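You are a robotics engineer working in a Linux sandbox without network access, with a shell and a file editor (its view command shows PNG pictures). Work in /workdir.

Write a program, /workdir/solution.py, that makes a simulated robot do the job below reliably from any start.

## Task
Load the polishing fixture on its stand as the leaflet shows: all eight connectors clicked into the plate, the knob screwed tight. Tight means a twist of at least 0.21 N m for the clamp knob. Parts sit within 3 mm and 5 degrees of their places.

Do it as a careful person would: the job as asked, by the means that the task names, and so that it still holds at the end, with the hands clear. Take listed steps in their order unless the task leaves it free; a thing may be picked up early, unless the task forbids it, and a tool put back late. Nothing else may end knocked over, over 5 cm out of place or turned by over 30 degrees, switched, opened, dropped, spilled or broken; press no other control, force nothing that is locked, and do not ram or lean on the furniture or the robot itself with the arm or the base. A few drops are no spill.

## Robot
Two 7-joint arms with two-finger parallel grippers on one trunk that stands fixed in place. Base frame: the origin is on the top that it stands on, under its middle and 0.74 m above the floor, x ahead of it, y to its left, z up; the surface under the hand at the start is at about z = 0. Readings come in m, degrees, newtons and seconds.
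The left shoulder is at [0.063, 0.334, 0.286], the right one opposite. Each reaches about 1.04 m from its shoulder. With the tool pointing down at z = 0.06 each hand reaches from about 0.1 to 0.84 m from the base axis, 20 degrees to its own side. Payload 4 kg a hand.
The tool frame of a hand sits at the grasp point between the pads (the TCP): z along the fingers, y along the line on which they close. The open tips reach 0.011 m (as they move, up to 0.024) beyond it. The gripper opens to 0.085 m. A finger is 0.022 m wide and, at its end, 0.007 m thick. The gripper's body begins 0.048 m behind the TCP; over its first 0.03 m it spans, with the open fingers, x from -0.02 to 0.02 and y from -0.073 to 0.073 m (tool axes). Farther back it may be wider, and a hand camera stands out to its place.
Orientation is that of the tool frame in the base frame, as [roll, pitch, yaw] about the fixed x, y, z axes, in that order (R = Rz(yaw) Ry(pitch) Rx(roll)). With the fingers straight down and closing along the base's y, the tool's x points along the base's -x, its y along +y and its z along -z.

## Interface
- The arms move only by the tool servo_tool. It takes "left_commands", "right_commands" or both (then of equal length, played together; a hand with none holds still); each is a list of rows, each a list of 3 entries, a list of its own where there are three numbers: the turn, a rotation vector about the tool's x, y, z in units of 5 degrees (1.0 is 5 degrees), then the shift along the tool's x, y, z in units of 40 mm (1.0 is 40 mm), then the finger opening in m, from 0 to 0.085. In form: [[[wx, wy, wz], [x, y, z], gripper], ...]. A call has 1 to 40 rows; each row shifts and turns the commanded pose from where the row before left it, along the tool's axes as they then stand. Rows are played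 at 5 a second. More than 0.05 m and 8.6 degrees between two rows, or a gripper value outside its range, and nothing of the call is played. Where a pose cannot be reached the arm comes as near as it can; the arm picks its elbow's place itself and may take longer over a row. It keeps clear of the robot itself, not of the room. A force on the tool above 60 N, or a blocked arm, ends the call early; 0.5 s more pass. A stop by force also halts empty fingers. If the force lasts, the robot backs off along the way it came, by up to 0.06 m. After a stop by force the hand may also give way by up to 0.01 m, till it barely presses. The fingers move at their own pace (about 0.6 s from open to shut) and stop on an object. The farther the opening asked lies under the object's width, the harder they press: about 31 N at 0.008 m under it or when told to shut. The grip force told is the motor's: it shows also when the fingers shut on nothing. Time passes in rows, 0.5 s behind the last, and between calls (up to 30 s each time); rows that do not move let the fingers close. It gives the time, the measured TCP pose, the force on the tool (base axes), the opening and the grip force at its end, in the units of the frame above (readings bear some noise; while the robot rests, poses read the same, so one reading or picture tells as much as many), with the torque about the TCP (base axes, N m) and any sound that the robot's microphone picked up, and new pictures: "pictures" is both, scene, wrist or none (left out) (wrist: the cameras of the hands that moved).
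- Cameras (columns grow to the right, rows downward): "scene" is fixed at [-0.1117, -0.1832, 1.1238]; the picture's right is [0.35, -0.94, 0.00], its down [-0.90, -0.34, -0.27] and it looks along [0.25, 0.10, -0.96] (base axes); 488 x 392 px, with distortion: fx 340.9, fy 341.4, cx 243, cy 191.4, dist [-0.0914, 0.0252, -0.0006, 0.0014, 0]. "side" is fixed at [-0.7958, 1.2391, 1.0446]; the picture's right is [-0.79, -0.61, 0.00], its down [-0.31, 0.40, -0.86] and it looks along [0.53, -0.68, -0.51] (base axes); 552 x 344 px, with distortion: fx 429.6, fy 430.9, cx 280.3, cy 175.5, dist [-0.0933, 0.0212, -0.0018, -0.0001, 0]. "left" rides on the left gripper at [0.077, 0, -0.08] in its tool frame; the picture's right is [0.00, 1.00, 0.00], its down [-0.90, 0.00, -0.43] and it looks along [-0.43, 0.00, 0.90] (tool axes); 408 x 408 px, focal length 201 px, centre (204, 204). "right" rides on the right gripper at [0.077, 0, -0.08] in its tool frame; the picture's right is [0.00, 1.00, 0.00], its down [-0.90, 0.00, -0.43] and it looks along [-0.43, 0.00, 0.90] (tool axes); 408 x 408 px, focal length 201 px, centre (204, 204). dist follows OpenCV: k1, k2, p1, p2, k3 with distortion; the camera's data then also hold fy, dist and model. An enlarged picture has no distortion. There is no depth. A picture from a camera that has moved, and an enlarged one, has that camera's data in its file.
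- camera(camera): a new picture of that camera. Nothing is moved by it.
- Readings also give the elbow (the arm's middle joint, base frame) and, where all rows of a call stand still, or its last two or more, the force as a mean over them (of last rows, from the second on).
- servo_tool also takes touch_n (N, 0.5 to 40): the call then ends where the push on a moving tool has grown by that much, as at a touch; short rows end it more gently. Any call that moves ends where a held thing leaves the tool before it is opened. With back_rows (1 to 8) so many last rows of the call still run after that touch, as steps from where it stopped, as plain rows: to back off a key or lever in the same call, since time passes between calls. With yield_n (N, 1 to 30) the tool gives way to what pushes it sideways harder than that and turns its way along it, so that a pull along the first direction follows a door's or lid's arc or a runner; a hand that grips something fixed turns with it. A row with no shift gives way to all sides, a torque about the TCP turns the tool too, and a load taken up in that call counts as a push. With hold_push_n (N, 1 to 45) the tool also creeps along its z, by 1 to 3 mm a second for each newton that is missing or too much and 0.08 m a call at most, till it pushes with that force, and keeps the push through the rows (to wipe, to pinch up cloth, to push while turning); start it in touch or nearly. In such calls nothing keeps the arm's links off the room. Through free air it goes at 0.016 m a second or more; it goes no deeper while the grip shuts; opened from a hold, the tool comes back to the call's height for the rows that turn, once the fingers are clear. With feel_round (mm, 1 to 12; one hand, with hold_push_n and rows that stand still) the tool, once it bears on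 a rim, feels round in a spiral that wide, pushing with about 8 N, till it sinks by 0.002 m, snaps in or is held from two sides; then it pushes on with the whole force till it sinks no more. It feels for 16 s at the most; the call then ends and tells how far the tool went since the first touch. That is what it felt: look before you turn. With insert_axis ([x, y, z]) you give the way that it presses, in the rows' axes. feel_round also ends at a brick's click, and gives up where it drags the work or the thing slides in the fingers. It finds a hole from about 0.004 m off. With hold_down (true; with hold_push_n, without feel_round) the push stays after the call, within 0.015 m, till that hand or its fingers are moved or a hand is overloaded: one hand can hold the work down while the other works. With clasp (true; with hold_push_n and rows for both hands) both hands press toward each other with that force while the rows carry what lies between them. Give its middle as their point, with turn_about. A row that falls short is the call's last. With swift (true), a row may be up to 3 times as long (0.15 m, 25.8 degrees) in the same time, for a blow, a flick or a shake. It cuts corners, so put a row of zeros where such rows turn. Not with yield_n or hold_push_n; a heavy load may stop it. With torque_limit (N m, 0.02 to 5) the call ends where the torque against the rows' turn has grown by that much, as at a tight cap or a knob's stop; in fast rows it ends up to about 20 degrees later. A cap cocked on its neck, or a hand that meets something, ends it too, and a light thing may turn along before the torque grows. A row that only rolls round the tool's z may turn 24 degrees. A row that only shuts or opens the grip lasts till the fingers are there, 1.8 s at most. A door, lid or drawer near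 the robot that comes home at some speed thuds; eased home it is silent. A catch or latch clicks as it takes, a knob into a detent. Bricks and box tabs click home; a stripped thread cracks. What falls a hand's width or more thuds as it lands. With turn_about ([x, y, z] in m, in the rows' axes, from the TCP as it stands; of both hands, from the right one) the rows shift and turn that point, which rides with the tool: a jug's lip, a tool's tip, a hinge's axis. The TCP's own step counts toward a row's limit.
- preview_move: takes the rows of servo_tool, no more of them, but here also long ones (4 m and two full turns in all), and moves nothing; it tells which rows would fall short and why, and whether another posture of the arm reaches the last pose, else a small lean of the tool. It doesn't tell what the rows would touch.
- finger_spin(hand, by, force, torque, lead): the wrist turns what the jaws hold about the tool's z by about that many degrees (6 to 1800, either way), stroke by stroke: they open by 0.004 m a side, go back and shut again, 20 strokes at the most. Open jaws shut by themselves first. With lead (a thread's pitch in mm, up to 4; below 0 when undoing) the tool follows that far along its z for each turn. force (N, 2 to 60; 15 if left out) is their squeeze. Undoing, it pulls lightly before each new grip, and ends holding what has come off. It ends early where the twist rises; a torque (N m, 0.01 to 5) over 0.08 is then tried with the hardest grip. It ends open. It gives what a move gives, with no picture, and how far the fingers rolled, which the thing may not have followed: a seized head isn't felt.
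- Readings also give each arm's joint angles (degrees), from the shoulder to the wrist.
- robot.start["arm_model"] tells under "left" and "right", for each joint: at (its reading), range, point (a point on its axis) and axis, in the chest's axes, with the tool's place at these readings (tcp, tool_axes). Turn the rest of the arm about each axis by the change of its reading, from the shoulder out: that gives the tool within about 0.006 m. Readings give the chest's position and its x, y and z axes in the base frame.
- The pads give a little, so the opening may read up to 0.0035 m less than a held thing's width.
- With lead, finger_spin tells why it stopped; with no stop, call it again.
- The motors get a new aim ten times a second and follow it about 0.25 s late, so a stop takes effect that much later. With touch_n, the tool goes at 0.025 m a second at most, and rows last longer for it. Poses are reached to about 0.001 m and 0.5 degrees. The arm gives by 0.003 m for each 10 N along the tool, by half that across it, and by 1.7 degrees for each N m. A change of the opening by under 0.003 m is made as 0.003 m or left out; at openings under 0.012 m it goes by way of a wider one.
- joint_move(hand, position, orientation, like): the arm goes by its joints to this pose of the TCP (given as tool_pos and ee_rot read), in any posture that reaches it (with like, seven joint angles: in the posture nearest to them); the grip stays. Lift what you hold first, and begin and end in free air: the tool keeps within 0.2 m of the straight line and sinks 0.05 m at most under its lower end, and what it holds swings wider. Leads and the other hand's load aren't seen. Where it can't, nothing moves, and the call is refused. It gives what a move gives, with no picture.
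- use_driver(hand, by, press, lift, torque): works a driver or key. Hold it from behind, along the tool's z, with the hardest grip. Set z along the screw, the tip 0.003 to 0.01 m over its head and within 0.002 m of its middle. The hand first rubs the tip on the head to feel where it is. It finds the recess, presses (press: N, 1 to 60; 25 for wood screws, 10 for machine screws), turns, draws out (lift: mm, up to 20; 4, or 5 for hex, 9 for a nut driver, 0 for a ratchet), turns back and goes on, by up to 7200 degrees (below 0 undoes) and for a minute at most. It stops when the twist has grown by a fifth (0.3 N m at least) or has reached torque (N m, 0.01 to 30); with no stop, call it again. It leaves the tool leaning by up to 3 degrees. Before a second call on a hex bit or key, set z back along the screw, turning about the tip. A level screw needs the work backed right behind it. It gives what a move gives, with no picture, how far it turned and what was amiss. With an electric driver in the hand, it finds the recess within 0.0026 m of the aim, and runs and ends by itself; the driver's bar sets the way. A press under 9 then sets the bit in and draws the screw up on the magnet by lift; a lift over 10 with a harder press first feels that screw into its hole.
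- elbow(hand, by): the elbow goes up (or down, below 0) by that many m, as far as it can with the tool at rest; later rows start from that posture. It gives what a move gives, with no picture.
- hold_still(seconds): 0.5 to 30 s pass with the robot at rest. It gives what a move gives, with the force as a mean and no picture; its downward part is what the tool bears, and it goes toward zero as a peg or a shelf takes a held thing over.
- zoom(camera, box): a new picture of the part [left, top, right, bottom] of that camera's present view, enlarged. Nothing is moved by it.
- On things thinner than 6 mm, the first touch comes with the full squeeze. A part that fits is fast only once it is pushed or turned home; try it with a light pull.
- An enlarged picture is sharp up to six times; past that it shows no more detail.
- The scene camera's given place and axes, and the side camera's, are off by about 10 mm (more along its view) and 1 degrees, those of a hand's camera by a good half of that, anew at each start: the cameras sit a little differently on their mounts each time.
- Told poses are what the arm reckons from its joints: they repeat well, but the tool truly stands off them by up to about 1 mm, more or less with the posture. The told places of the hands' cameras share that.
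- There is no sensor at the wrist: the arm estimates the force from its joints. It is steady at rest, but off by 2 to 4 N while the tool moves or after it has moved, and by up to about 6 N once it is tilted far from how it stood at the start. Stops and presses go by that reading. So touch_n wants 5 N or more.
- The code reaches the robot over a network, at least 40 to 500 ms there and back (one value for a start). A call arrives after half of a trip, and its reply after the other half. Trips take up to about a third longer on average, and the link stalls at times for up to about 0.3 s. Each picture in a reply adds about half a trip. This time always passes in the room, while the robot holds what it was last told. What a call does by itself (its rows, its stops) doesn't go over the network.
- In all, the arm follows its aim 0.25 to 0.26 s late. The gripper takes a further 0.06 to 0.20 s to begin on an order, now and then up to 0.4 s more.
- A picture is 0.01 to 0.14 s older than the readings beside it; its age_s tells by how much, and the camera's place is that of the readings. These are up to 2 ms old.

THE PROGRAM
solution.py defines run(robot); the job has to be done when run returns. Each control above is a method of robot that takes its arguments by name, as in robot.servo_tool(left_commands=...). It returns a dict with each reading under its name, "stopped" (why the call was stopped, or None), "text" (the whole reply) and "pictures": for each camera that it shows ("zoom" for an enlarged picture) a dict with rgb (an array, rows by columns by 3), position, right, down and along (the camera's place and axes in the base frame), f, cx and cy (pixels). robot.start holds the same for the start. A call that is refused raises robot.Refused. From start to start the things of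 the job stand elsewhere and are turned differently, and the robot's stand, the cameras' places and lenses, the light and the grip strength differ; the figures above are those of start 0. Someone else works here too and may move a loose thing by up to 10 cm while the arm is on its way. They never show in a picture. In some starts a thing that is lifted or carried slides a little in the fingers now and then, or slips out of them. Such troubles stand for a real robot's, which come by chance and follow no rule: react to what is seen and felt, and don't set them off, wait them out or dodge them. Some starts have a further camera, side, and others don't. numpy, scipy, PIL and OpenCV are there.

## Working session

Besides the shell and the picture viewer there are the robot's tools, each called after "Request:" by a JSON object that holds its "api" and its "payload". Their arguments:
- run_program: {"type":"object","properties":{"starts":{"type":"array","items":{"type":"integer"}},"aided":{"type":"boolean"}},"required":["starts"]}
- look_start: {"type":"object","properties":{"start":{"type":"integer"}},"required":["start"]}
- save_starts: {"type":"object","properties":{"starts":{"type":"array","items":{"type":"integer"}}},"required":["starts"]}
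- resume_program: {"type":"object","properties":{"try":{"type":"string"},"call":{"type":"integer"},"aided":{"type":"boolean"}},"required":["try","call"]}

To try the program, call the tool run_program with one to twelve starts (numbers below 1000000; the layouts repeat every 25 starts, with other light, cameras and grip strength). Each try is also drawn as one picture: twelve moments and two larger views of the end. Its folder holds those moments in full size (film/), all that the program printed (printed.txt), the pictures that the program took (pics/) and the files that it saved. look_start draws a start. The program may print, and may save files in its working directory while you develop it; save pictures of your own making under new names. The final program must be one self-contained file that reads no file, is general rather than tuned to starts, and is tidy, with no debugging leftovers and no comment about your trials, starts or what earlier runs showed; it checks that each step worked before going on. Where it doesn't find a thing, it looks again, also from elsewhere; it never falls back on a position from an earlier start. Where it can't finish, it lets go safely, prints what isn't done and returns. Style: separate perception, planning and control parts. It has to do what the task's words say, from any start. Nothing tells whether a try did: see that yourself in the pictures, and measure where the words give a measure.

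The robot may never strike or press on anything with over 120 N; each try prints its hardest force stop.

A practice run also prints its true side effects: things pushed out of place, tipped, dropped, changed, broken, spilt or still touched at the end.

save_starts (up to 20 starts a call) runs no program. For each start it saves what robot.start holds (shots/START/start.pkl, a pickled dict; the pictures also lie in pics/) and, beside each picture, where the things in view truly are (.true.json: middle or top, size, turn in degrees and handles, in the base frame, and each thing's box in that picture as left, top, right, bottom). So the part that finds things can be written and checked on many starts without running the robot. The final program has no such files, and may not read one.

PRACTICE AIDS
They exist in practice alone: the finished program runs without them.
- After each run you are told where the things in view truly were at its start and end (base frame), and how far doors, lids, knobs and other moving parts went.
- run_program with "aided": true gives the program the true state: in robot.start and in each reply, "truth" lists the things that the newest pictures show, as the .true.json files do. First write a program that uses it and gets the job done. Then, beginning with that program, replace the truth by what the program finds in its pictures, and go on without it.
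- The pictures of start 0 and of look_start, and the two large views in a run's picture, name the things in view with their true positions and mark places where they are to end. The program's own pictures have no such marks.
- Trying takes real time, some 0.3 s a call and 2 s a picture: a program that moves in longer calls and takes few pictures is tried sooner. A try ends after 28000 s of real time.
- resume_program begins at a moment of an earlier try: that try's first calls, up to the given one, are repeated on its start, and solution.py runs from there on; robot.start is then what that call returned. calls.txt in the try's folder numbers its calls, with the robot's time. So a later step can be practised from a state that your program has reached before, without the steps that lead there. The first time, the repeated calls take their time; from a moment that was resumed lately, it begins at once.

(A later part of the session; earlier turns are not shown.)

```bash
cd /workdir && cat src/e_world.py src/f_arm.py
```

```text
@dataclass(eq=False)
class Thing:
    """A part and its place, in the base frame or in that of what carries it: another part or a hand."""
    kind: Kind
    place: np.ndarray
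    carrier: object = None

    @property
    def pose(self):
        return self.place if self.carrier is None else self.carrier.pose @ self.place

    def put(self, pose, carrier=None):
        self.place, self.carrier = pose if carrier is None else inverse(carrier.pose) @ pose, carrier


@dataclass
class World:
    """What is known of the bench: the things whose places are known, and those that are still to be found."""
    things: list = field(default_factory=list)
    lost: list = field(default_factory=list)
    mat: np.ndarray = None
    partition: np.ndarray = None

    def all(self, kind):
        return [thing for thing in self.things if thing.kind is kind]

    def one(self, kind):
        return next(iter(self.all(kind)), None)

    def on(self, carrier):
        return [thing for thing in self.things if thing.carrier is carrier]

    def lose(self, thing):
        self.things.remove(thing)
        self.lost.append(thing)

    def find(self, thing, pose, carrier=None):
        thing.put(pose, carrier)
        self.lost.remove(thing)
        self.things.append(thing)


# ======================================================================================================
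# Planning
# ======================================================================================================

TWISTS = np.array([0, -20, 20, -45, 45, -70, 70, -100, 100])
JOINT_SPEED = 20.0
FAR = 0.03


class Kinematics:
    """An arm's joints, built from the model that the robot tells; it stands straight up with all joints at zero."""

    def __init__(self, model, chest):
        self.limits = np.array(model["range"], float)
        self.axes, self.points = unit(np.array(model["axis"], float)), apply(chest, model["point"])
        self.home = chest @ frame(model["tcp"], Rotation.from_matrix(np.transpose(model["tool_axes"])).as_matrix())
        self.axes = self.axes @ chest[:3, :3].T
        (self.home,), (self.points,), (self.axes,) = self.forward(-np.array([model["at"]]))
        self.shoulder = self.points[1]
        self.upper, self.fore = np.diff(self.points[[1, 3, 5], 2])
        self.hand = np.linalg.norm(self.home[:3, 3] - self.points[5])

    def forward(self, joints, count=7):
        """The tool's poses and the joints' points and axes, with the first count joints turned."""
        turn, shift = np.tile(np.eye(3), (len(joints), 1, 1)), np.zeros((len(joints), 3))
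        points, axes = np.zeros((2, len(joints), 7, 3))
        for k in range(7):
            points[:, k], axes[:, k] = turn @ self.points[k] + shift, turn @ self.axes[k]
            if k < count:
                turn = turn @ rotations(self.axes[k], joints[:, k])
                shift = points[:, k] - turn @ self.points[k]
        tools = np.tile(np.eye(4), (len(joints), 1, 1))
        tools[:, :3, :3], tools[:, :3, 3] = turn @ self.home[:3, :3], turn @ self.home[:3, 3] + shift
        return tools, points, axes

    def solve(self, tools, twists):
        """The joint angles that reach the tools' poses with the third joint at twists; nan where there are none."""
        wrists = tools[:, :3, 3] - self.hand * tools[:, :3, 2]
        x, y, z = (wrists - self.shoulder).T
        sign = np.sign(self.axes[:, 2])
        bend = np.arccos(np.clip((x * x + y * y + z * z - self.upper ** 2 - self.fore ** 2) / (2 * self.upper * self.fore), -1, 0.995))
        swing = np.radians(twists) * sign[2]
        ahead, aside = self.fore * np.sin(bend) * (np.cos(swing), np.sin(swing))
        level = np.sqrt(np.maximum(x * x + y * y - aside ** 2, 1e-6))
        joints = np.zeros((len(tools), 7))
        joints[:, :4] = np.degrees([sign[0] * (np.arctan2(y, x) - np.arctan2(aside, level)),
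                                    np.arctan2(level, z) - np.arctan2(ahead, self.upper + self.fore * np.cos(bend)),
                                    np.radians(twists), bend]).T
        for _ in range(3):
            _, points, axes = self.forward(joints, 4)
            slopes = np.cross(axes[:, [0, 1, 3]], points[:, 5:6] - points[:, [0, 1, 3]])
            step = np.linalg.solve(slopes @ slopes.transpose(0, 2, 1) + 1e-6 * np.eye(3), slopes @ (wrists - points[:, 5])[..., None])
            joints[:, [0, 1, 3]] += np.clip(np.degrees(step[..., 0]), -15, 15)
        straight, points, _ = self.forward(joints, 4)
        rest = self.home[:3, :3] @ straight[:, :3, :3].transpose(0, 2, 1) @ tools[:, :3, :3] @ self.home[:3, :3].T
        joints[:, 4:] = np.degrees([sign[4] * np.arctan2(rest[:, 1, 2], rest[:, 0, 2]), np.arccos(np.clip(rest[:, 2, 2], -1, 1)),
                                    sign[6] * np.arctan2(rest[:, 2, 1], -rest[:, 2, 0])]).T
        joints[np.linalg.norm(wrists - points[:, 5], axis=1) > MM] = np.nan
        return joints

    def postures(self, tools):
        """For each pose, the joint angles of each twist with the wrist bent either way."""
        joints = self.solve(np.repeat(tools, len(TWISTS), axis=0), np.tile(TWISTS, len(tools))).reshape(len(tools), -1, 7)
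        flipped = joints * (1, 1, 1, 1, 1, -1, 1) + (0, 0, 0, 0, 180, 0, 180)
        return (np.concatenate([joints, flipped], axis=1) + 180) % 360 - 180

    def strain(self, joints):
        """What a posture costs for being near a joint's end or a straight wrist or elbow; inf if it is too near."""
        room = np.minimum(joints - self.limits[:, 0], self.limits[:, 1] - joints) / (6, 6, 6, 2.5, 6, 4, 8)
        room = np.concatenate([room, np.abs(joints[..., [3, 5]]) / (18, 11)], axis=-1)
        cost = 6 * np.sum(np.clip(1.5 - room / 2, 0, 1) ** 2, axis=-1) + np.abs(joints[..., 2]) / 45
        return np.where(np.all(room > 1, axis=-1), cost, np.inf)


def balls(points, radius):
    """Obstacles are balls: rows of x, y, z and radius. These are given in millimetres."""
    points = np.reshape(points, (-1, 3))
    return np.column_stack([points, np.broadcast_to(radius, len(points))]) * MM


def rod_balls(start, end, radius):
    return balls(np.linspace(start, end, int(np.linalg.norm(np.subtract(end, start)) / (0.7 * np.min(radius))) + 2), radius)


def sheet_balls(corner, one, other, radius):
    """A parallelogram from its corner along two sides."""
    steps = [np.linspace(0, 1, int(np.linalg.norm(side) / (1.4 * radius)) + 2) for side in (one, other)]
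    return balls([np.add(corner, np.multiply(a, one) + np.multiply(b, other)) for a, b in itertools.product(*steps)], radius)


def disc_balls(radius, height, size):
    rings = np.linspace(0, radius - 0.75 * size, int(radius / size / 1.3) + 1)
    return balls([ring * heading(angle) + height * UP for ring in rings
                  for angle in np.linspace(0, 360, int(5 * ring / size) + 1, endpoint=False)], size)


def moved_balls(pose, group, grow=0.0):
    return np.column_stack([apply(pose, group[:, :3]), group[:, 3] + grow])


def leaflet_balls():
    side, back = np.array([205.0, 0, 0]), np.array([0, 90.0, 0])
    foot, top = np.add(LEAFLET_FOOT, (0, 6, -3)), np.add(LEAFLET_TOP, (0, 4, -5))
    cheeks = [rod_balls(sign * side + foot + share * (top - foot), sign * side + back + share * (top - back), 13)[::2]
              for sign in (-1, 1) for share in np.linspace(0, 0.9, 12)]
    return np.vstack([sheet_balls(foot - side, 2 * side, top - foot, 13), sheet_balls(back - 0.9 * side, 1.8 * side, top - back - 20 * UP, 28), *cheeks])


BODIES = {
    STAND: np.vstack([sheet_balls((-73, -48, -2), (146, 0, 0), (0, 96, 0), 12), disc_balls(39, 23, 10), balls([(-26, 0, 35), (26, 0, 35)], 6)]),
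    HOLDER: np.vstack([sheet_balls((-79, -16, 0), (158, 0, 0), (0, 32, 0), 9), balls(SLOT_SPOTS + 8 * UP, 11)]),
    PLATE: np.vstack([disc_balls(65, 5, 8), balls((0, 0, 18), 14), rod_balls((0, 0, 30), (0, 0, 78), 6.5), rod_balls((0, 0, 84), (0, 0, 91), 4.7)]),
    GUIDE: np.vstack([disc_balls(62, -1, 7), balls([(0, 0, 10), (0, 0, 14)], 16)]),
    LARGE_RING: disc_balls(28, 6, 9),
    SMALL_RING: disc_balls(21, 6, 9),
    KNOB: balls((0, 0, 5), 17),
    CONNECTOR: np.vstack([rod_balls((0, 0, 4), (0, 0, 21), 5.8), rod_balls((0, 0, 27), (0, 0, 40), 4), rod_balls((0, 0, 44), (0, 0, 53), 2.8)]),
    LEAFLET: leaflet_balls(),
}
PARTITION = sheet_balls((-900, 25, 0), (1800, 0, 0), (0, 0, 320), 45)
MAST = np.vstack([disc_balls(52, 25, 25), sheet_balls((-95, -10, 80), (130, 0, 0), (0, 20, 0), 28),
                  rod_balls((-10, 0, 100), (-160, 0, 710), 26), rod_balls((-160, 0, 710), (-140, 0, 850), 30), balls((-130, 0, 880), 90)])
HAND_BODY = np.array([box((-40, 40), (-40, 40), (-130, -78)), box((0, 70), (-22, 22), (-120, -86)), box((55, 108), (-24, 24), (-118, -70)),
                      box((0, 86), (-56, 56), (-175, -128)), box((-55, 0), (-30, 30), (-122, -80))])
LINK_RADII = np.array([0.055, 0.052, 0.048])


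def link_ends(tools, points):
    """The ends of upper arm, forearm and wrist."""
    return np.concatenate([points[:, [1, 3, 5]], (tools[:, :3, 3] - 0.135 * tools[:, :3, 2])[:, None]], axis=1)


def hand_room(tools, gap, obstacles):
    """For each pose, the distance from the hand to the nearest obstacle, up to FAR. Each pose may have its own."""
    boxes = np.vstack([finger_boxes(gap), HAND_BODY])
    local = (obstacles[..., :3] - tools[:, None, :3, 3]) @ tools[:, :3, :3]
    radii = np.broadcast_to(obstacles[..., 3], local.shape[:2])
    outside = np.maximum(boxes[:, 0].min(axis=0) - local, local - boxes[:, 1].max(axis=0)).max(axis=-1)
    near = np.nonzero(outside < radii + FAR)
    points, least = local[near].astype(np.float32), np.inf
    for low, high in boxes.astype(np.float32):
        least = np.minimum(least, np.sum(np.square(points - np.clip(points, low, high)), axis=-1))
    room = np.full(len(tools), FAR)
    np.minimum.at(room, near[0], np.sqrt(least) - radii[near])
    return room


def hand_height(tools, gap):
    """For each pose, the height of the hand's lowest corner."""
    boxes = np.vstack([finger_boxes(gap), HAND_BODY])
    return tools[:, 2, 3] + np.min(tools[:, 2, :3] @ boxes.mean(axis=1).T - np.abs(tools[:, 2, :3]) @ (boxes[:, 1] - boxes[:, 0]).T / 2, axis=1)


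def rod_room(starts, ends, obstacles):
    """For each rod, the distance from its axis to the nearest obstacle."""
    lengths = np.linalg.norm(ends - starts, axis=1, keepdims=True)
    ways, centres = (ends - starts) / lengths, obstacles[:, :3]
    along = ways @ centres.T - np.sum(ways * starts, axis=1, keepdims=True)
    square = np.sum(centres ** 2, axis=1) - 2 * starts @ centres.T + np.sum(starts ** 2, axis=1, keepdims=True)
    nearest = np.clip(along, 0, lengths)
    return np.min(np.sqrt(np.abs(square - 2 * along * nearest + nearest ** 2)) - obstacles[:, 3], axis=1, initial=1.0)


def load_room(poses, kind, obstacles, floor):
    """For each pose of a carried part, its distance to the nearest obstacle or the floor, up to FAR."""
    local = (obstacles[:, :3] - poses[:, None, :3, 3]) @ poses[:, :3, :3]
    half = kind.size[2] * MM / 2
    aside = np.maximum(np.hypot(local[..., 0], local[..., 1]) - kind.radius, 0)
    room = np.hypot(aside, np.maximum(np.abs(local[..., 2] - half) - half, 0)) - obstacles[:, 3]
    lowest = poses[:, 2, 3] + np.minimum(2 * half * poses[:, 2, 2], 0) - kind.radius * np.hypot(poses[:, 2, 0], poses[:, 2, 1])
    return np.minimum(room.min(axis=1, initial=FAR), lowest - floor)


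def column_balls(kinematics):
    return rod_balls(kinematics.points[0] * (1, 1, 0) / MM, kinematics.shoulder / MM, 52)


def box_balls(low, high, cell=28 * MM):
    counts = np.ceil((high - low) / cell)
    size = (high - low) / counts
    return balls((low + size * (np.array(list(np.ndindex(*counts.astype(int)))) + 0.5)) / MM, np.linalg.norm(size) / 2 / MM)


def arm_balls(kinematics, joints, gap):
    """An arm as an obstacle to the other one."""
    tools, points, _ = kinematics.forward(np.array([joints]))
    ends = link_ends(tools, points)[0] / MM
    hand = np.vstack([box_balls(*corners) for corners in (*finger_boxes(gap), *HAND_BODY)])
    links = [rod_balls(start, end, radius / MM + 4) for start, end, radius in zip(ends, ends[1:], LINK_RADII)]
    return np.vstack([column_balls(kinematics), moved_balls(tools[0], hand), *links])


class Space:
    """The room that one arm has among obstacles."""

    def __init__(self, kinematics, obstacles, floor=0.0):
        self.kinematics, self.floor = kinematics, floor
        self.others = obstacles[obstacles[:, 2] + obstacles[:, 3] > 0.1]
        self.obstacles = np.vstack([obstacles, column_balls(kinematics)])

    def links_room(self, joints, gap):
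        """The room of the links, among the obstacles and to the arm's own hand."""
        tools, points, _ = self.kinematics.forward(joints)
        ends = link_ends(tools, points)
        tall = np.vstack([self.others, column_balls(self.kinematics)])
        rooms = [rod_room(ends[:, k], ends[:, k + 1], tall if k else self.others) - LINK_RADII[k] for k in range(3)]
        upper_arm = np.linspace(ends[:, 0], ends[:, 1], 7, axis=1)
        upper_arm = np.concatenate([upper_arm, np.full((len(joints), 7, 1), LINK_RADII[0])], axis=2)
        return np.min([*rooms, hand_room(tools, gap, upper_arm), ends[..., 2].min(axis=1) - 0.06], axis=0)

    def room(self, joints, gap, load=None):
        """The room of the whole arm; load is the kind of a carried part and its pose in the tool frame."""
        tools = self.kinematics.forward(joints)[0]
        low, high = tools[:, :3, 3].min(axis=0) - 0.3, tools[:, :3, 3].max(axis=0) + 0.3
        near = self.obstacles[np.all((self.obstacles[:, :3] > low) & (self.obstacles[:, :3] < high), axis=1)]
        rooms = [self.links_room(joints, gap), hand_room(tools, gap, near), hand_height(tools, gap) - self.floor]
        if load:
            rooms.append(load_room(tools @ load[1], load[0], near, self.floor))
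        return np.min(rooms, axis=0)

    def approaches(self, tools, backs, gap):
        """Postures from which the hand can come straight to the tools' poses, starting these shifts back.

        Gives their costs, inf where it can't, and the joint angles at the start: one row of them for each pose.
        """
        def drawn_back(share):
            poses = tools.copy()
            poses[:, :3, 3] += share * backs
            return poses

        levels = np.array([self.kinematics.postures(drawn_back(share)) for share in (0, 0.5, 1)])
        cost = self.kinematics.strain(levels).max(axis=0)
        cost[~(np.abs(np.diff(levels, axis=0)).max(axis=(0, 3)) < 40)] = np.inf
        heights = hand_height(tools, gap)
        cost[heights < self.floor - MM] = np.inf
        for index in np.flatnonzero(np.isfinite(cost).any(axis=1)):
            near = np.linalg.norm(self.obstacles[:, :2] - tools[index, :2, 3], axis=1) - self.obstacles[:, 3] < 0.25
            near &= self.obstacles[:, 2] + self.obstacles[:, 3] > heights[index]
            column = np.array([shifted(tools[index], share * backs[index]) for share in (0, 0.06, 0.14, 0.26, 0.45, 0.7, 1)])
            cost[index] += crowding(hand_room(column, gap, self.obstacles[near]).min(), 1.5 * MM, 8 * MM)
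        open_ones = np.nonzero(np.isfinite(cost))
        for level in levels[[0, 2]]:
            for chunk in np.array_split(np.arange(len(open_ones[0])), len(open_ones[0]) // 500 + 1):
                where = open_ones[0][chunk], open_ones[1][chunk]
                cost[where] += crowding(self.links_room(level[where], gap), 8 * MM, FAR) / 2
        return cost, np.nan_to_num(levels[2])


def crowding(room, least, ample):
    """What it costs to have only this much room."""
    return np.where(room < least, np.inf, 12 * np.clip((ample - room) / (ample - least), 0, 1) ** 2)


def travel_time(starts, ends):
    return np.abs(ends - starts).max(axis=-1) / JOINT_SPEED
```

```bash
cd /workdir && cat src/g_plan.py src/h_control.py
```

```text
PATH_MARGIN = 15 * MM
MOST_LEAN = 35
DICE = np.random.default_rng(0)


def line_points(start, end, step=2.5):
    return np.linspace(start, end, int(np.abs(end - start).max() / step) + 2)


class PathSearch:
    """Joint paths with room to spare, by two trees that grow towards each other."""

    def __init__(self, space, gap, load, start, end):
        self.space, self.gap, self.load = space, gap, load
        self.ends = np.array([start, end])
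        self.spare = space.room(self.ends, gap, load) - MM

    def free(self, joints):
        """Near its ends, a path may have as little room as they have."""
        distances = np.abs(joints[:, None] - self.ends).max(axis=2)
        margin = np.minimum(PATH_MARGIN, np.min(self.spare + distances * 0.4 * MM, axis=1))
        free = self.space.room(joints, self.gap, self.load) >= margin
        if self.load:
            poses = self.space.kinematics.forward(np.vstack([self.ends, joints]))[0] @ self.load[1]
            leans = np.array([lean_of(pose) for pose in poses])
            free &= leans[2:] < leans[:2].max() + MOST_LEAN
        return free

    def clear(self, start, end):
        points = line_points(start, end)
        return self.free(points[::5]).all() and self.free(points).all()

    def grow(self, tree, aim, most):
        """Grow the tree from its nearest node towards the aim; tells whether it got there."""
        path = min(tree, key=lambda path: np.linalg.norm(path[-1] - aim))
        points = line_points(path[-1], aim)
        reached = np.append(self.free(points[:most]), False).argmin()
        if reached > 2 or reached == len(points):
            tree.append(path + [points[reached - 1]])
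        return reached == len(points)

    def shortened(self, path):
        for _ in range(3):
            points = np.vstack([np.linspace(a, b, 3, endpoint=False) for a, b in zip(path, path[1:])] + [path[-1]])[::-1]
            path, index = [points[0]], 0
            while index < len(points) - 1:
                index = next((k for k in range(len(points) - 1, index + 1, -1) if self.clear(points[index], points[k])), index + 1)
                path.append(points[index])
        return path[::-1]

    def find(self, rounds=400):
        start, end = self.ends
        if self.clear(start, end):
            return [start, end]
        trees = [[[start]], [[end]]]
        low, high = self.space.kinematics.limits.T + [[4], [-4]]
        for count in range(rounds):
            one, other = trees[count % 2], trees[1 - count % 2]
            aim = start + DICE.random() * (end - start) + DICE.normal(0, min(15 + count / 2, 70), 7)
            self.grow(one, np.clip(aim, low, high), 16)
            if self.grow(other, one[-1][-1], None):
                return self.shortened(trees[0][-1] + trees[1][-1][-2::-1])
        return None


def in_legs(kinematics, path):
    """The path's stops, with more of them where the tool would stray far from the straight line."""
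    stops = []
    for start, end in zip(path, path[1:]):
        track = kinematics.forward(np.linspace(start, end, 13))[0][:, :3, 3]
        strays = np.linalg.norm(track - np.linspace(track[0], track[-1], 13), axis=1).max() > 0.16
        sinks = track[:, 2].min() < track[[0, -1], 2].min() - 0.035
        stops += in_legs(kinematics, [start, (start + end) / 2, end]) if strays or sinks else [end]
    return stops


@dataclass(frozen=True)
class Grasp:
    """The tool's pose in the frame of a part, and the yaw and tilt by which it goes."""
    yaw: int
    tilt: int
    pose: np.ndarray


@dataclass(frozen=True)
class Grip:
    """How a kind is held, in mm: its widths along y and x, the height of the fingertips over its bottom,
    and how much wider than it the fingers open."""
    widths: tuple
    tips: float
    spare: float

    @property
    def yaws(self):
        return range(0, 360, 15 if len(self.widths) == 1 else 90)

    def width(self, yaw):
        return self.widths[yaw // 90 % len(self.widths)] * MM

    def opening(self):
        return (max(self.widths) + self.spare) * MM

    def grasp(self, yaw, tilt):
        """Tilted fingers take the part near their lower corner."""
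        turn = pointing_down(yaw, tilt)
        on_tips = -6 * MM * np.sign(tilt), 0, finger_reach(self.width(yaw))
        return Grasp(yaw, tilt, frame((self.tips + 2.5 * abs(turn[2, 0])) * MM * UP - turn @ on_tips, turn))

    def grasps(self, tilts):
        return [self.grasp(yaw, tilt) for yaw in self.yaws for tilt in tilts]


GRIPS = {PLATE: Grip((12,), 41, 24), CONNECTOR: Grip((8, 9), 16, 8), GUIDE: Grip((30,), 8, 14),
         LARGE_RING: Grip((56,), 4, 14), SMALL_RING: Grip((42,), 3.5, 14), KNOB: Grip((32,), 3.5, 14)}
STEADYING_GRASPS = Grip((12,), 62, 24).grasps((35, 48, 60, 72, -35, -50))
RUN_UP = 0.07
TILT_COSTS = {0: 0, 15: 6, -15: 8, 30: 14, -30: 18, 45: 28}
HOVER = 0.145
ARM_CHANGE_COST = 7


def seating_tilts(kind):
    """The knob is spun about the tool's axis, so it has to be held straight."""
    return [0] if kind is KNOB else TILT_COSTS


def is_seatable(held):
    """Whether a part that may have slid is still held well enough to be pushed or screwed home."""
    if held.kind is CONNECTOR:
        tips = apply(inverse(held.place), [(side * 6 * MM, 0, finger_reach(8 * MM)) for side in (-1, 1)])
        return 12 * MM < tips[:, 2].min() < 23.5 * MM and np.hypot(*tips[:, :2].mean(axis=0)) < 8 * MM
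    return held.kind is not KNOB or (lean_of(held.place) > 177 and np.hypot(*held.place[:2, 3]) < 2 * MM)


def rise_over(pose):
    """How far a part is lifted from this pose before it travels."""
    return max(HOVER - pose[2, 3], 0.06)


@dataclass
class Stance:
    """A way to come down on a part or a seat: the grasp, the joint angles above it and the cost."""
    target: Thing
    grasp: Grasp
    joints: np.ndarray
    cost: float


@dataclass
class Transfer:
    arm: object
    pick: Stance
    place: Stance
    cost: float


def stances(space, targets, grasps, shunned, run_up=None):
    """The hand comes from above, or over the length run_up along its own axis."""
    keys = list(itertools.product(targets, grasps))
    tools = np.array([target.pose @ grasp.pose for target, grasp in keys])
    backs = -run_up * tools[:, :3, 2] if run_up else np.outer([rise_over(target.pose) for target, _ in keys], UP)
    costs, joints = space.approaches(tools, backs, GRIPS[targets[0].kind].opening())
    for posture in shunned:
        costs[np.abs(joints - posture).max(axis=2) < 20] = np.inf
    return [Stance(*keys[row], joints[row, column], costs[row, column])
            for row in range(len(keys)) for column in np.argsort(costs[row])[:5] if np.isfinite(costs[row, column])]


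def pair_up(arm, picks, places, extra):
    """The cheapest transfer for each pair of part and seat that one grasp can join."""
    def table(group):
        return [np.array(column) for column in zip(*[(id(s.target), s.grasp.yaw, s.grasp.tilt, s.joints, s.cost) for s in group])]

    if not picks or not places:
        return []
    (parts, yaws, tilts, above, costs), (seats, seat_yaws, seat_tilts, above_seat, seat_costs) = table(picks), table(places)
    costs = costs + travel_time(arm.joints, above) + [TILT_COSTS[tilt] + extra for tilt in tilts]
    period = picks[0].target.kind.period or 1
    rows, columns = np.nonzero((tilts[:, None] == seat_tilts) & ((yaws[:, None] - seat_yaws) % period == 0))
    totals = costs[rows] + seat_costs[columns] + travel_time(above[rows], above_seat[columns])
    order = np.argsort(totals)
    firsts = np.unique(np.column_stack([parts[rows], seats[columns]])[order], axis=0, return_index=True)[1]
    return [Transfer(arm, picks[rows[k]], places[columns[k]], totals[k]) for k in order[firsts]]


def cheapest(transfers, part=None, seat=None):
    fitting = [one for one in transfers if part in (None, one.pick.target) and seat in (None, one.place.target)]
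    return min(fitting, key=lambda transfer: transfer.cost, default=None)


REST = np.array([-55, -10, 0, 95, 0, 70, 0.0])
REGRASP_COST = 60


class Planner:
    """Chooses hands, grasps and paths. Of an arm it reads the kinematics, joints, gap and shunned postures."""

    def __init__(self, world, arms):
        self.world, self.arms = world, arms

    def other(self, arm):
        return next(other for other in self.arms if other is not arm)

    def obstacles(self, without=(), seats=()):
        things = [thing for thing in [*self.world.things, *seats] if thing not in without and thing.carrier not in self.arms]
        walls = [] if self.world.partition is None else [moved_balls(self.world.partition, PARTITION)]
        return np.vstack([MAST, *walls, *[moved_balls(thing.pose, BODIES[thing.kind]) for thing in things]])

    def space(self, arm, without=(), seats=(), other_joints=REST, floor=0.0):
        other = arm_balls(self.other(arm).kinematics, other_joints, self.other(arm).gap)
        return Space(arm.kinematics, np.vstack([self.obstacles(without, seats), other]), floor)

    def picks(self, arm, parts, tilts):
        grasps = GRIPS[parts[0].kind].grasps(tilts)
        return [stance for part in parts for stance in stances(self.space(arm, [part]), [part], grasps, arm.shunned)]

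    def places(self, arm, seats, grasps, part):
        """Each seat is taken to be the last of them that is filled."""
        return [stance for seat in seats for stance in stances(self.space(arm, [seat, part], seats), [seat], grasps, arm.shunned)]

    def free_spots(self, kind, near, count=8):
        """Seats on the bare mat, near a pose and well away from everything."""
        obstacles = np.vstack([self.obstacles(), *[column_balls(arm.kinematics) for arm in self.arms]])
        obstacles = obstacles[obstacles[:, 2] < 0.3]
        steps = np.arange(-0.36, 0.37, 0.02)
        spots = near[:2, 3] + np.array(list(itertools.product(steps, steps)))
        room = np.array([min(np.min(np.linalg.norm(obstacles[:, :2] - spot, axis=1) - obstacles[:, 3]),
                             cv2.pointPolygonTest(self.world.mat.astype(np.float32), tuple(spot), True) - 0.04) for spot in spots])
        merit = np.where(room > kind.radius + 0.03, np.minimum(room - kind.radius, 0.06) - 0.15 * np.hypot(*(spots - near[:2, 3]).T), -np.inf)
        seats = []
        for _ in range(count):
            if np.isfinite(merit.max()):
                spot = spots[merit.argmax()]
                seats += [Thing(kind, upright(*spot, 0, yaw_of(near) + yaw)) for yaw in ([0] if kind.is_round else range(0, 180, 45))]
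                merit[np.hypot(*(spots - spot).T) < 0.07] = -np.inf
        return seats

    def by_way_of_table(self, part, seat, busy):
        """The first half of a transfer that changes its grasp or its hand at a free spot."""
        spots, grip, there, onward = self.free_spots(part.kind, seat.pose), GRIPS[part.kind], [], []
        for arm in self.arms if spots else ():
            at_spots = stances(self.space(arm, [part]), spots, grip.grasps(TILT_COSTS), arm.shunned)
            there += pair_up(arm, self.picks(arm, [part], TILT_COSTS), at_spots, ARM_CHANGE_COST * (arm is not busy))
            onward += pair_up(arm, at_spots, self.places(arm, [seat], grip.grasps(seating_tilts(part.kind)), part), 0)
        halves = [(cheapest(there, seat=spot), cheapest(onward, part=spot)) for spot in spots]
        return cheapest([replace(one, cost=one.cost + other.cost) for one, other in halves if one and other])

    def next_transfer(self, parts, seats, busy):
        """Match the parts to the seats, and give the cheapest transfer that brings one of them on."""
        tilts = seating_tilts(parts[0].kind)
        grasps = GRIPS[parts[0].kind].grasps(tilts)
        direct = [transfer for arm in self.arms for transfer in pair_up(
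            arm, self.picks(arm, parts, tilts), self.places(arm, seats, grasps, parts[0]), ARM_CHANGE_COST * (arm is not busy))]
        best = [[cheapest(direct, part, seat) for seat in seats] for part in parts]
        costs = np.array([[one.cost if one else REGRASP_COST for one in row] for row in best])
        for row, column in sorted(zip(*linear_sum_assignment(costs)), key=lambda pair: costs[pair]):
            transfer = best[row][column] or self.by_way_of_table(parts[row], seats[column], busy)
            if transfer:
                return transfer
        return cheapest(direct)

    def onward(self, arm, part, seats):
        """The cheapest stance that sets down a part as it is held now: in one of the seats, or else on a free spot."""
        grasps = [Grasp(yaw, 0, upright(0, 0, 0, yaw) @ inverse(part.place)) for yaw in range(0, 360, part.kind.period or 15)]
        found = self.places(arm, seats, grasps, part) if is_seatable(part) else []
        spots = [] if found else self.free_spots(part.kind, upright(*part.pose[:2, 3]))
        found = stances(self.space(arm), spots, grasps, arm.shunned) if spots else found
        return min(found, key=lambda stance: stance.cost + travel_time(arm.joints, stance.joints), default=None)

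    def steadyings(self, arm, plate, other_joints):
        """The stances in which the arm holds the plate by its post beside the other arm, the cheapest first."""
        found = stances(self.space(arm, other_joints=other_joints), [plate], STEADYING_GRASPS, arm.shunned, RUN_UP)
        return sorted(found, key=lambda stance: stance.cost + travel_time(arm.joints, stance.joints))

    def floor(self):
        """How high the hand travels: over all parts, and over everything while the bench isn't known."""
        return 0.35 if self.world.partition is None else 0.105

    def viewpoint(self, point, busy):
        """An arm and joint angles from which its camera looks down on the point, or None."""
        turns = [pointing_down(yaw, tilt) for yaw in range(0, 360, 30) for tilt in (0, 20, -15)]
        heights = self.floor() + np.array([0.17, 0.27])
        sights = [(turn, turn @ SIGHT_LINE[:3, 2], height) for turn in turns for height in heights]
        tools = np.array([frame(point - sight * height / -sight[2] - turn @ SIGHT_LINE[:3, 3], turn) for turn, sight, height in sights])
        best = np.inf, None
        for arm in self.arms:
            costs, joints = self.space(arm, floor=self.floor() + 0.02).approaches(tools, np.zeros((len(tools), 3)), arm.gap)
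            costs += travel_time(arm.joints, joints) + ARM_CHANGE_COST * (arm is not busy)
            for posture in arm.shunned:
                costs[np.abs(joints - posture).max(axis=2) < 20] = np.inf
            if costs.min() < best[0]:
                best = costs.min(), (arm, joints[np.unravel_index(costs.argmin(), costs.shape)])
        return best[1]

    def path(self, arm, goal):
        """Stops on the way to the goal's joint angles, or None."""
        load = next(((thing.kind, thing.place) for thing in self.world.on(arm)), None)
        space = self.space(arm, other_joints=self.other(arm).joints, floor=self.floor())
        path = PathSearch(space, arm.gap, load, arm.joints, goal).find()
        return path and in_legs(arm.kinematics, path)


# ======================================================================================================
# Control
# ======================================================================================================

class Setback(Exception):
    """Something didn't work out; the step may be tried again."""


class Camera:
    """The scene camera, or the camera of an arm. Its mount is its pose in the base frame or in the tool's."""

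    def __init__(self, robot, name, arm=None):
        self.robot, self.name, self.arm = robot, name, arm
        self.told = told_pose(robot.start["pictures"][name])
        self.mount = inverse(arm.pose) @ self.told if arm else self.told
        self.lens = View(robot.start["pictures"][name], self.told)

    @property
    def pose(self):
        return self.arm.pose @ self.mount if self.arm else self.mount

    def view(self, picture):
        return View(picture, self.pose, *((self.arm.pose, self.arm.gap) if self.arm else ()))

    def enlarge(self, low, high):
        return self.view(self.robot.zoom(camera=self.name, box=[int(edge) for edge in (*low, *high)])["pictures"]["zoom"])

    def look(self, points=None):
        """A new view: the whole picture, or the part of it that shows these points."""
        if points is None:
            return self.view(self.robot.camera(camera=self.name)["pictures"][self.name])
        self.lens.pose, size = self.pose, self.lens.size
        pixels = np.clip(self.lens.project(points), 0, size)
        half = np.clip(np.max(np.ptp(pixels, axis=0) / size), 1 / 6, 1) * size / 2
        centre = np.clip((pixels.min(axis=0) + pixels.max(axis=0)) / 2, half, size - half)
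        return self.enlarge(centre - half, centre + half)

    def calibrate(self):
        """Find the camera's true place on the hand from the open fingers."""
        for _ in range(2):
            mount, score = find_mount([self.enlarge((left, 220), (left + 120, 340)) for left in (30, 258)])
            if score > 0.7:
                self.mount = mount
                return


class Arm:
    """One arm: its last readings, the pose that it aims at, and the moves that it can make.

    Rows count from the aim, not from the measured pose, which strays a little and gives under a load.
    """

    def __init__(self, robot, side):
        self.robot, self.side = robot, side
        chest = frame(robot.start["chest position"], np.transpose(robot.start["chest axes"]))
        self.kinematics = Kinematics(robot.start["arm_model"][side], chest)
        self.shunned, self.opening = [], WIDEST
        self.note(robot.start)
        self.camera = Camera(robot, side, self)

    def note(self, reply, aim=None):
        turn = Rotation.from_euler("xyz", reply[f"{self.side}_ee_rot"], degrees=True).as_matrix()
        self.pose = frame(reply[f"{self.side}_tool_pos"], turn)
        self.joints, self.gap = np.array(reply[f"{self.side}_joint angles"], float), reply[f"{self.side}_finger_gap"]
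        self.force, self.torque = np.array(reply[f"{self.side}_force"]), np.array(reply[f"{self.side}_torque"])
        self.stopped, self.text = reply.get("stopped"), reply.get("text", "")
        self.heard = " ".join(line for line in self.text.splitlines() if line.startswith("heard"))
        give = (3 + 0.6 * np.linalg.norm(self.force)) * MM
        self.aim = aim if aim is not None and not self.stopped and np.linalg.norm(aim[:3, 3] - self.pose[:3, 3]) < give else self.pose

    def rows(self, targets, step):
        """The rows that lead straight through the targets, each with the pose at which it ends."""
        rows, start = [], self.aim
        for target in targets:
            turn, shift = turn_vector(start[:3, :3].T @ target[:3, :3]), target[:3, 3] - start[:3, 3]
            count = int(max(np.linalg.norm(shift) / step, np.linalg.norm(turn) / 6)) + 1
            poses = [frame(start[:3, 3] + shift * share, start[:3, :3] @ turning(turn * share)) for share in np.linspace(0, 1, count + 1)]
            rows += [([*np.round([turn / 5 / count, shift @ before[:3, :3] / 0.04 / count], 6).tolist(), float(self.opening)], after)
                     for before, after in zip(poses, poses[1:])]
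            start = target
        return rows

    def play(self, rows, **options):
        for first in range(0, len(rows), 40):
            commands, ends = zip(*rows[first:first + 40])
            try:
                self.note(self.robot.servo_tool(**{f"{self.side}_commands": list(commands)}, pictures="none", **options), ends[-1])
            except self.robot.Refused as refusal:
                raise Setback(f"a move was refused: {refusal}") from refusal
            if self.stopped:
                break

    def move(self, *targets, step=0.02, **options):
        self.play(self.rows(targets, step), **options)

    def sink(self, depth, force, step=0.004):
        """Go straight down until this force is felt."""
        start = self.aim
        self.move(shifted(start, -depth * UP), step=step, touch_n=force)
        if self.stopped and apart(start, self.pose) < 2 * MM:
            self.aim = shifted(start, (self.pose[2, 3] - start[2, 3]) * UP)

    def set_fingers(self, opening):
        self.opening = opening
        self.move(self.aim, self.aim)

    def feel_in(self, force):
        """Feel round for the hole under the held part."""
        self.move(self.aim, self.aim, hold_push_n=force, feel_round=4, insert_axis=(-self.pose[2, :3]).tolist())
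        self.aim = self.pose

    def can_reach(self, *targets):
        commands = [row for row, _ in self.rows(targets, 0.03)[:40]]
        return "fall short" not in self.robot.preview_move(**{f"{self.side}_commands": commands})["text"]

    def jump(self, joints):
        """Go straight to these joint angles."""
        pose = self.kinematics.forward(joints[None])[0][0]
        orientation = Rotation.from_matrix(pose[:3, :3]).as_euler("xyz", degrees=True)
        try:
            self.note(self.robot.joint_move(hand=self.side, position=pose[:3, 3].tolist(), orientation=orientation.tolist(), like=joints.tolist()), pose)
        except self.robot.Refused as refusal:
            raise Setback(f"a joint move was refused: {refusal}") from refusal
        self.aim = shifted(self.aim, (self.pose[:3, 3] - self.aim[:3, 3]) / 2)
        if self.stopped or np.abs(self.joints - joints).max() > 25:
            raise Setback(f"the {self.side} arm didn't arrive: {self.stopped}")

    def spin(self, by, **options):
        self.note(self.robot.finger_spin(hand=self.side, by=by, **options))
        self.opening = self.gap


class Pilot:
    """Moves one arm at a time across the bench, while the other rests out of its way."""

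    def __init__(self, planner):
        self.planner, self.busy = planner, None

    def follow(self, arm, goal):
        try:
            stops = self.planner.path(arm, goal)
            if not stops:
                raise Setback(f"the {arm.side} arm has no free path")
            for joints in stops:
                arm.jump(joints)
        except Setback:
            arm.shunned.append(goal)
            raise

    def rest(self, arm):
        if np.abs(arm.joints - REST).max() > 15:
            self.follow(arm, REST)

    def travel(self, arm, goal):
        self.rest(self.planner.other(arm))
        self.busy = arm
        if np.abs(arm.joints - goal).max() > 3:
            self.follow(arm, goal)
```

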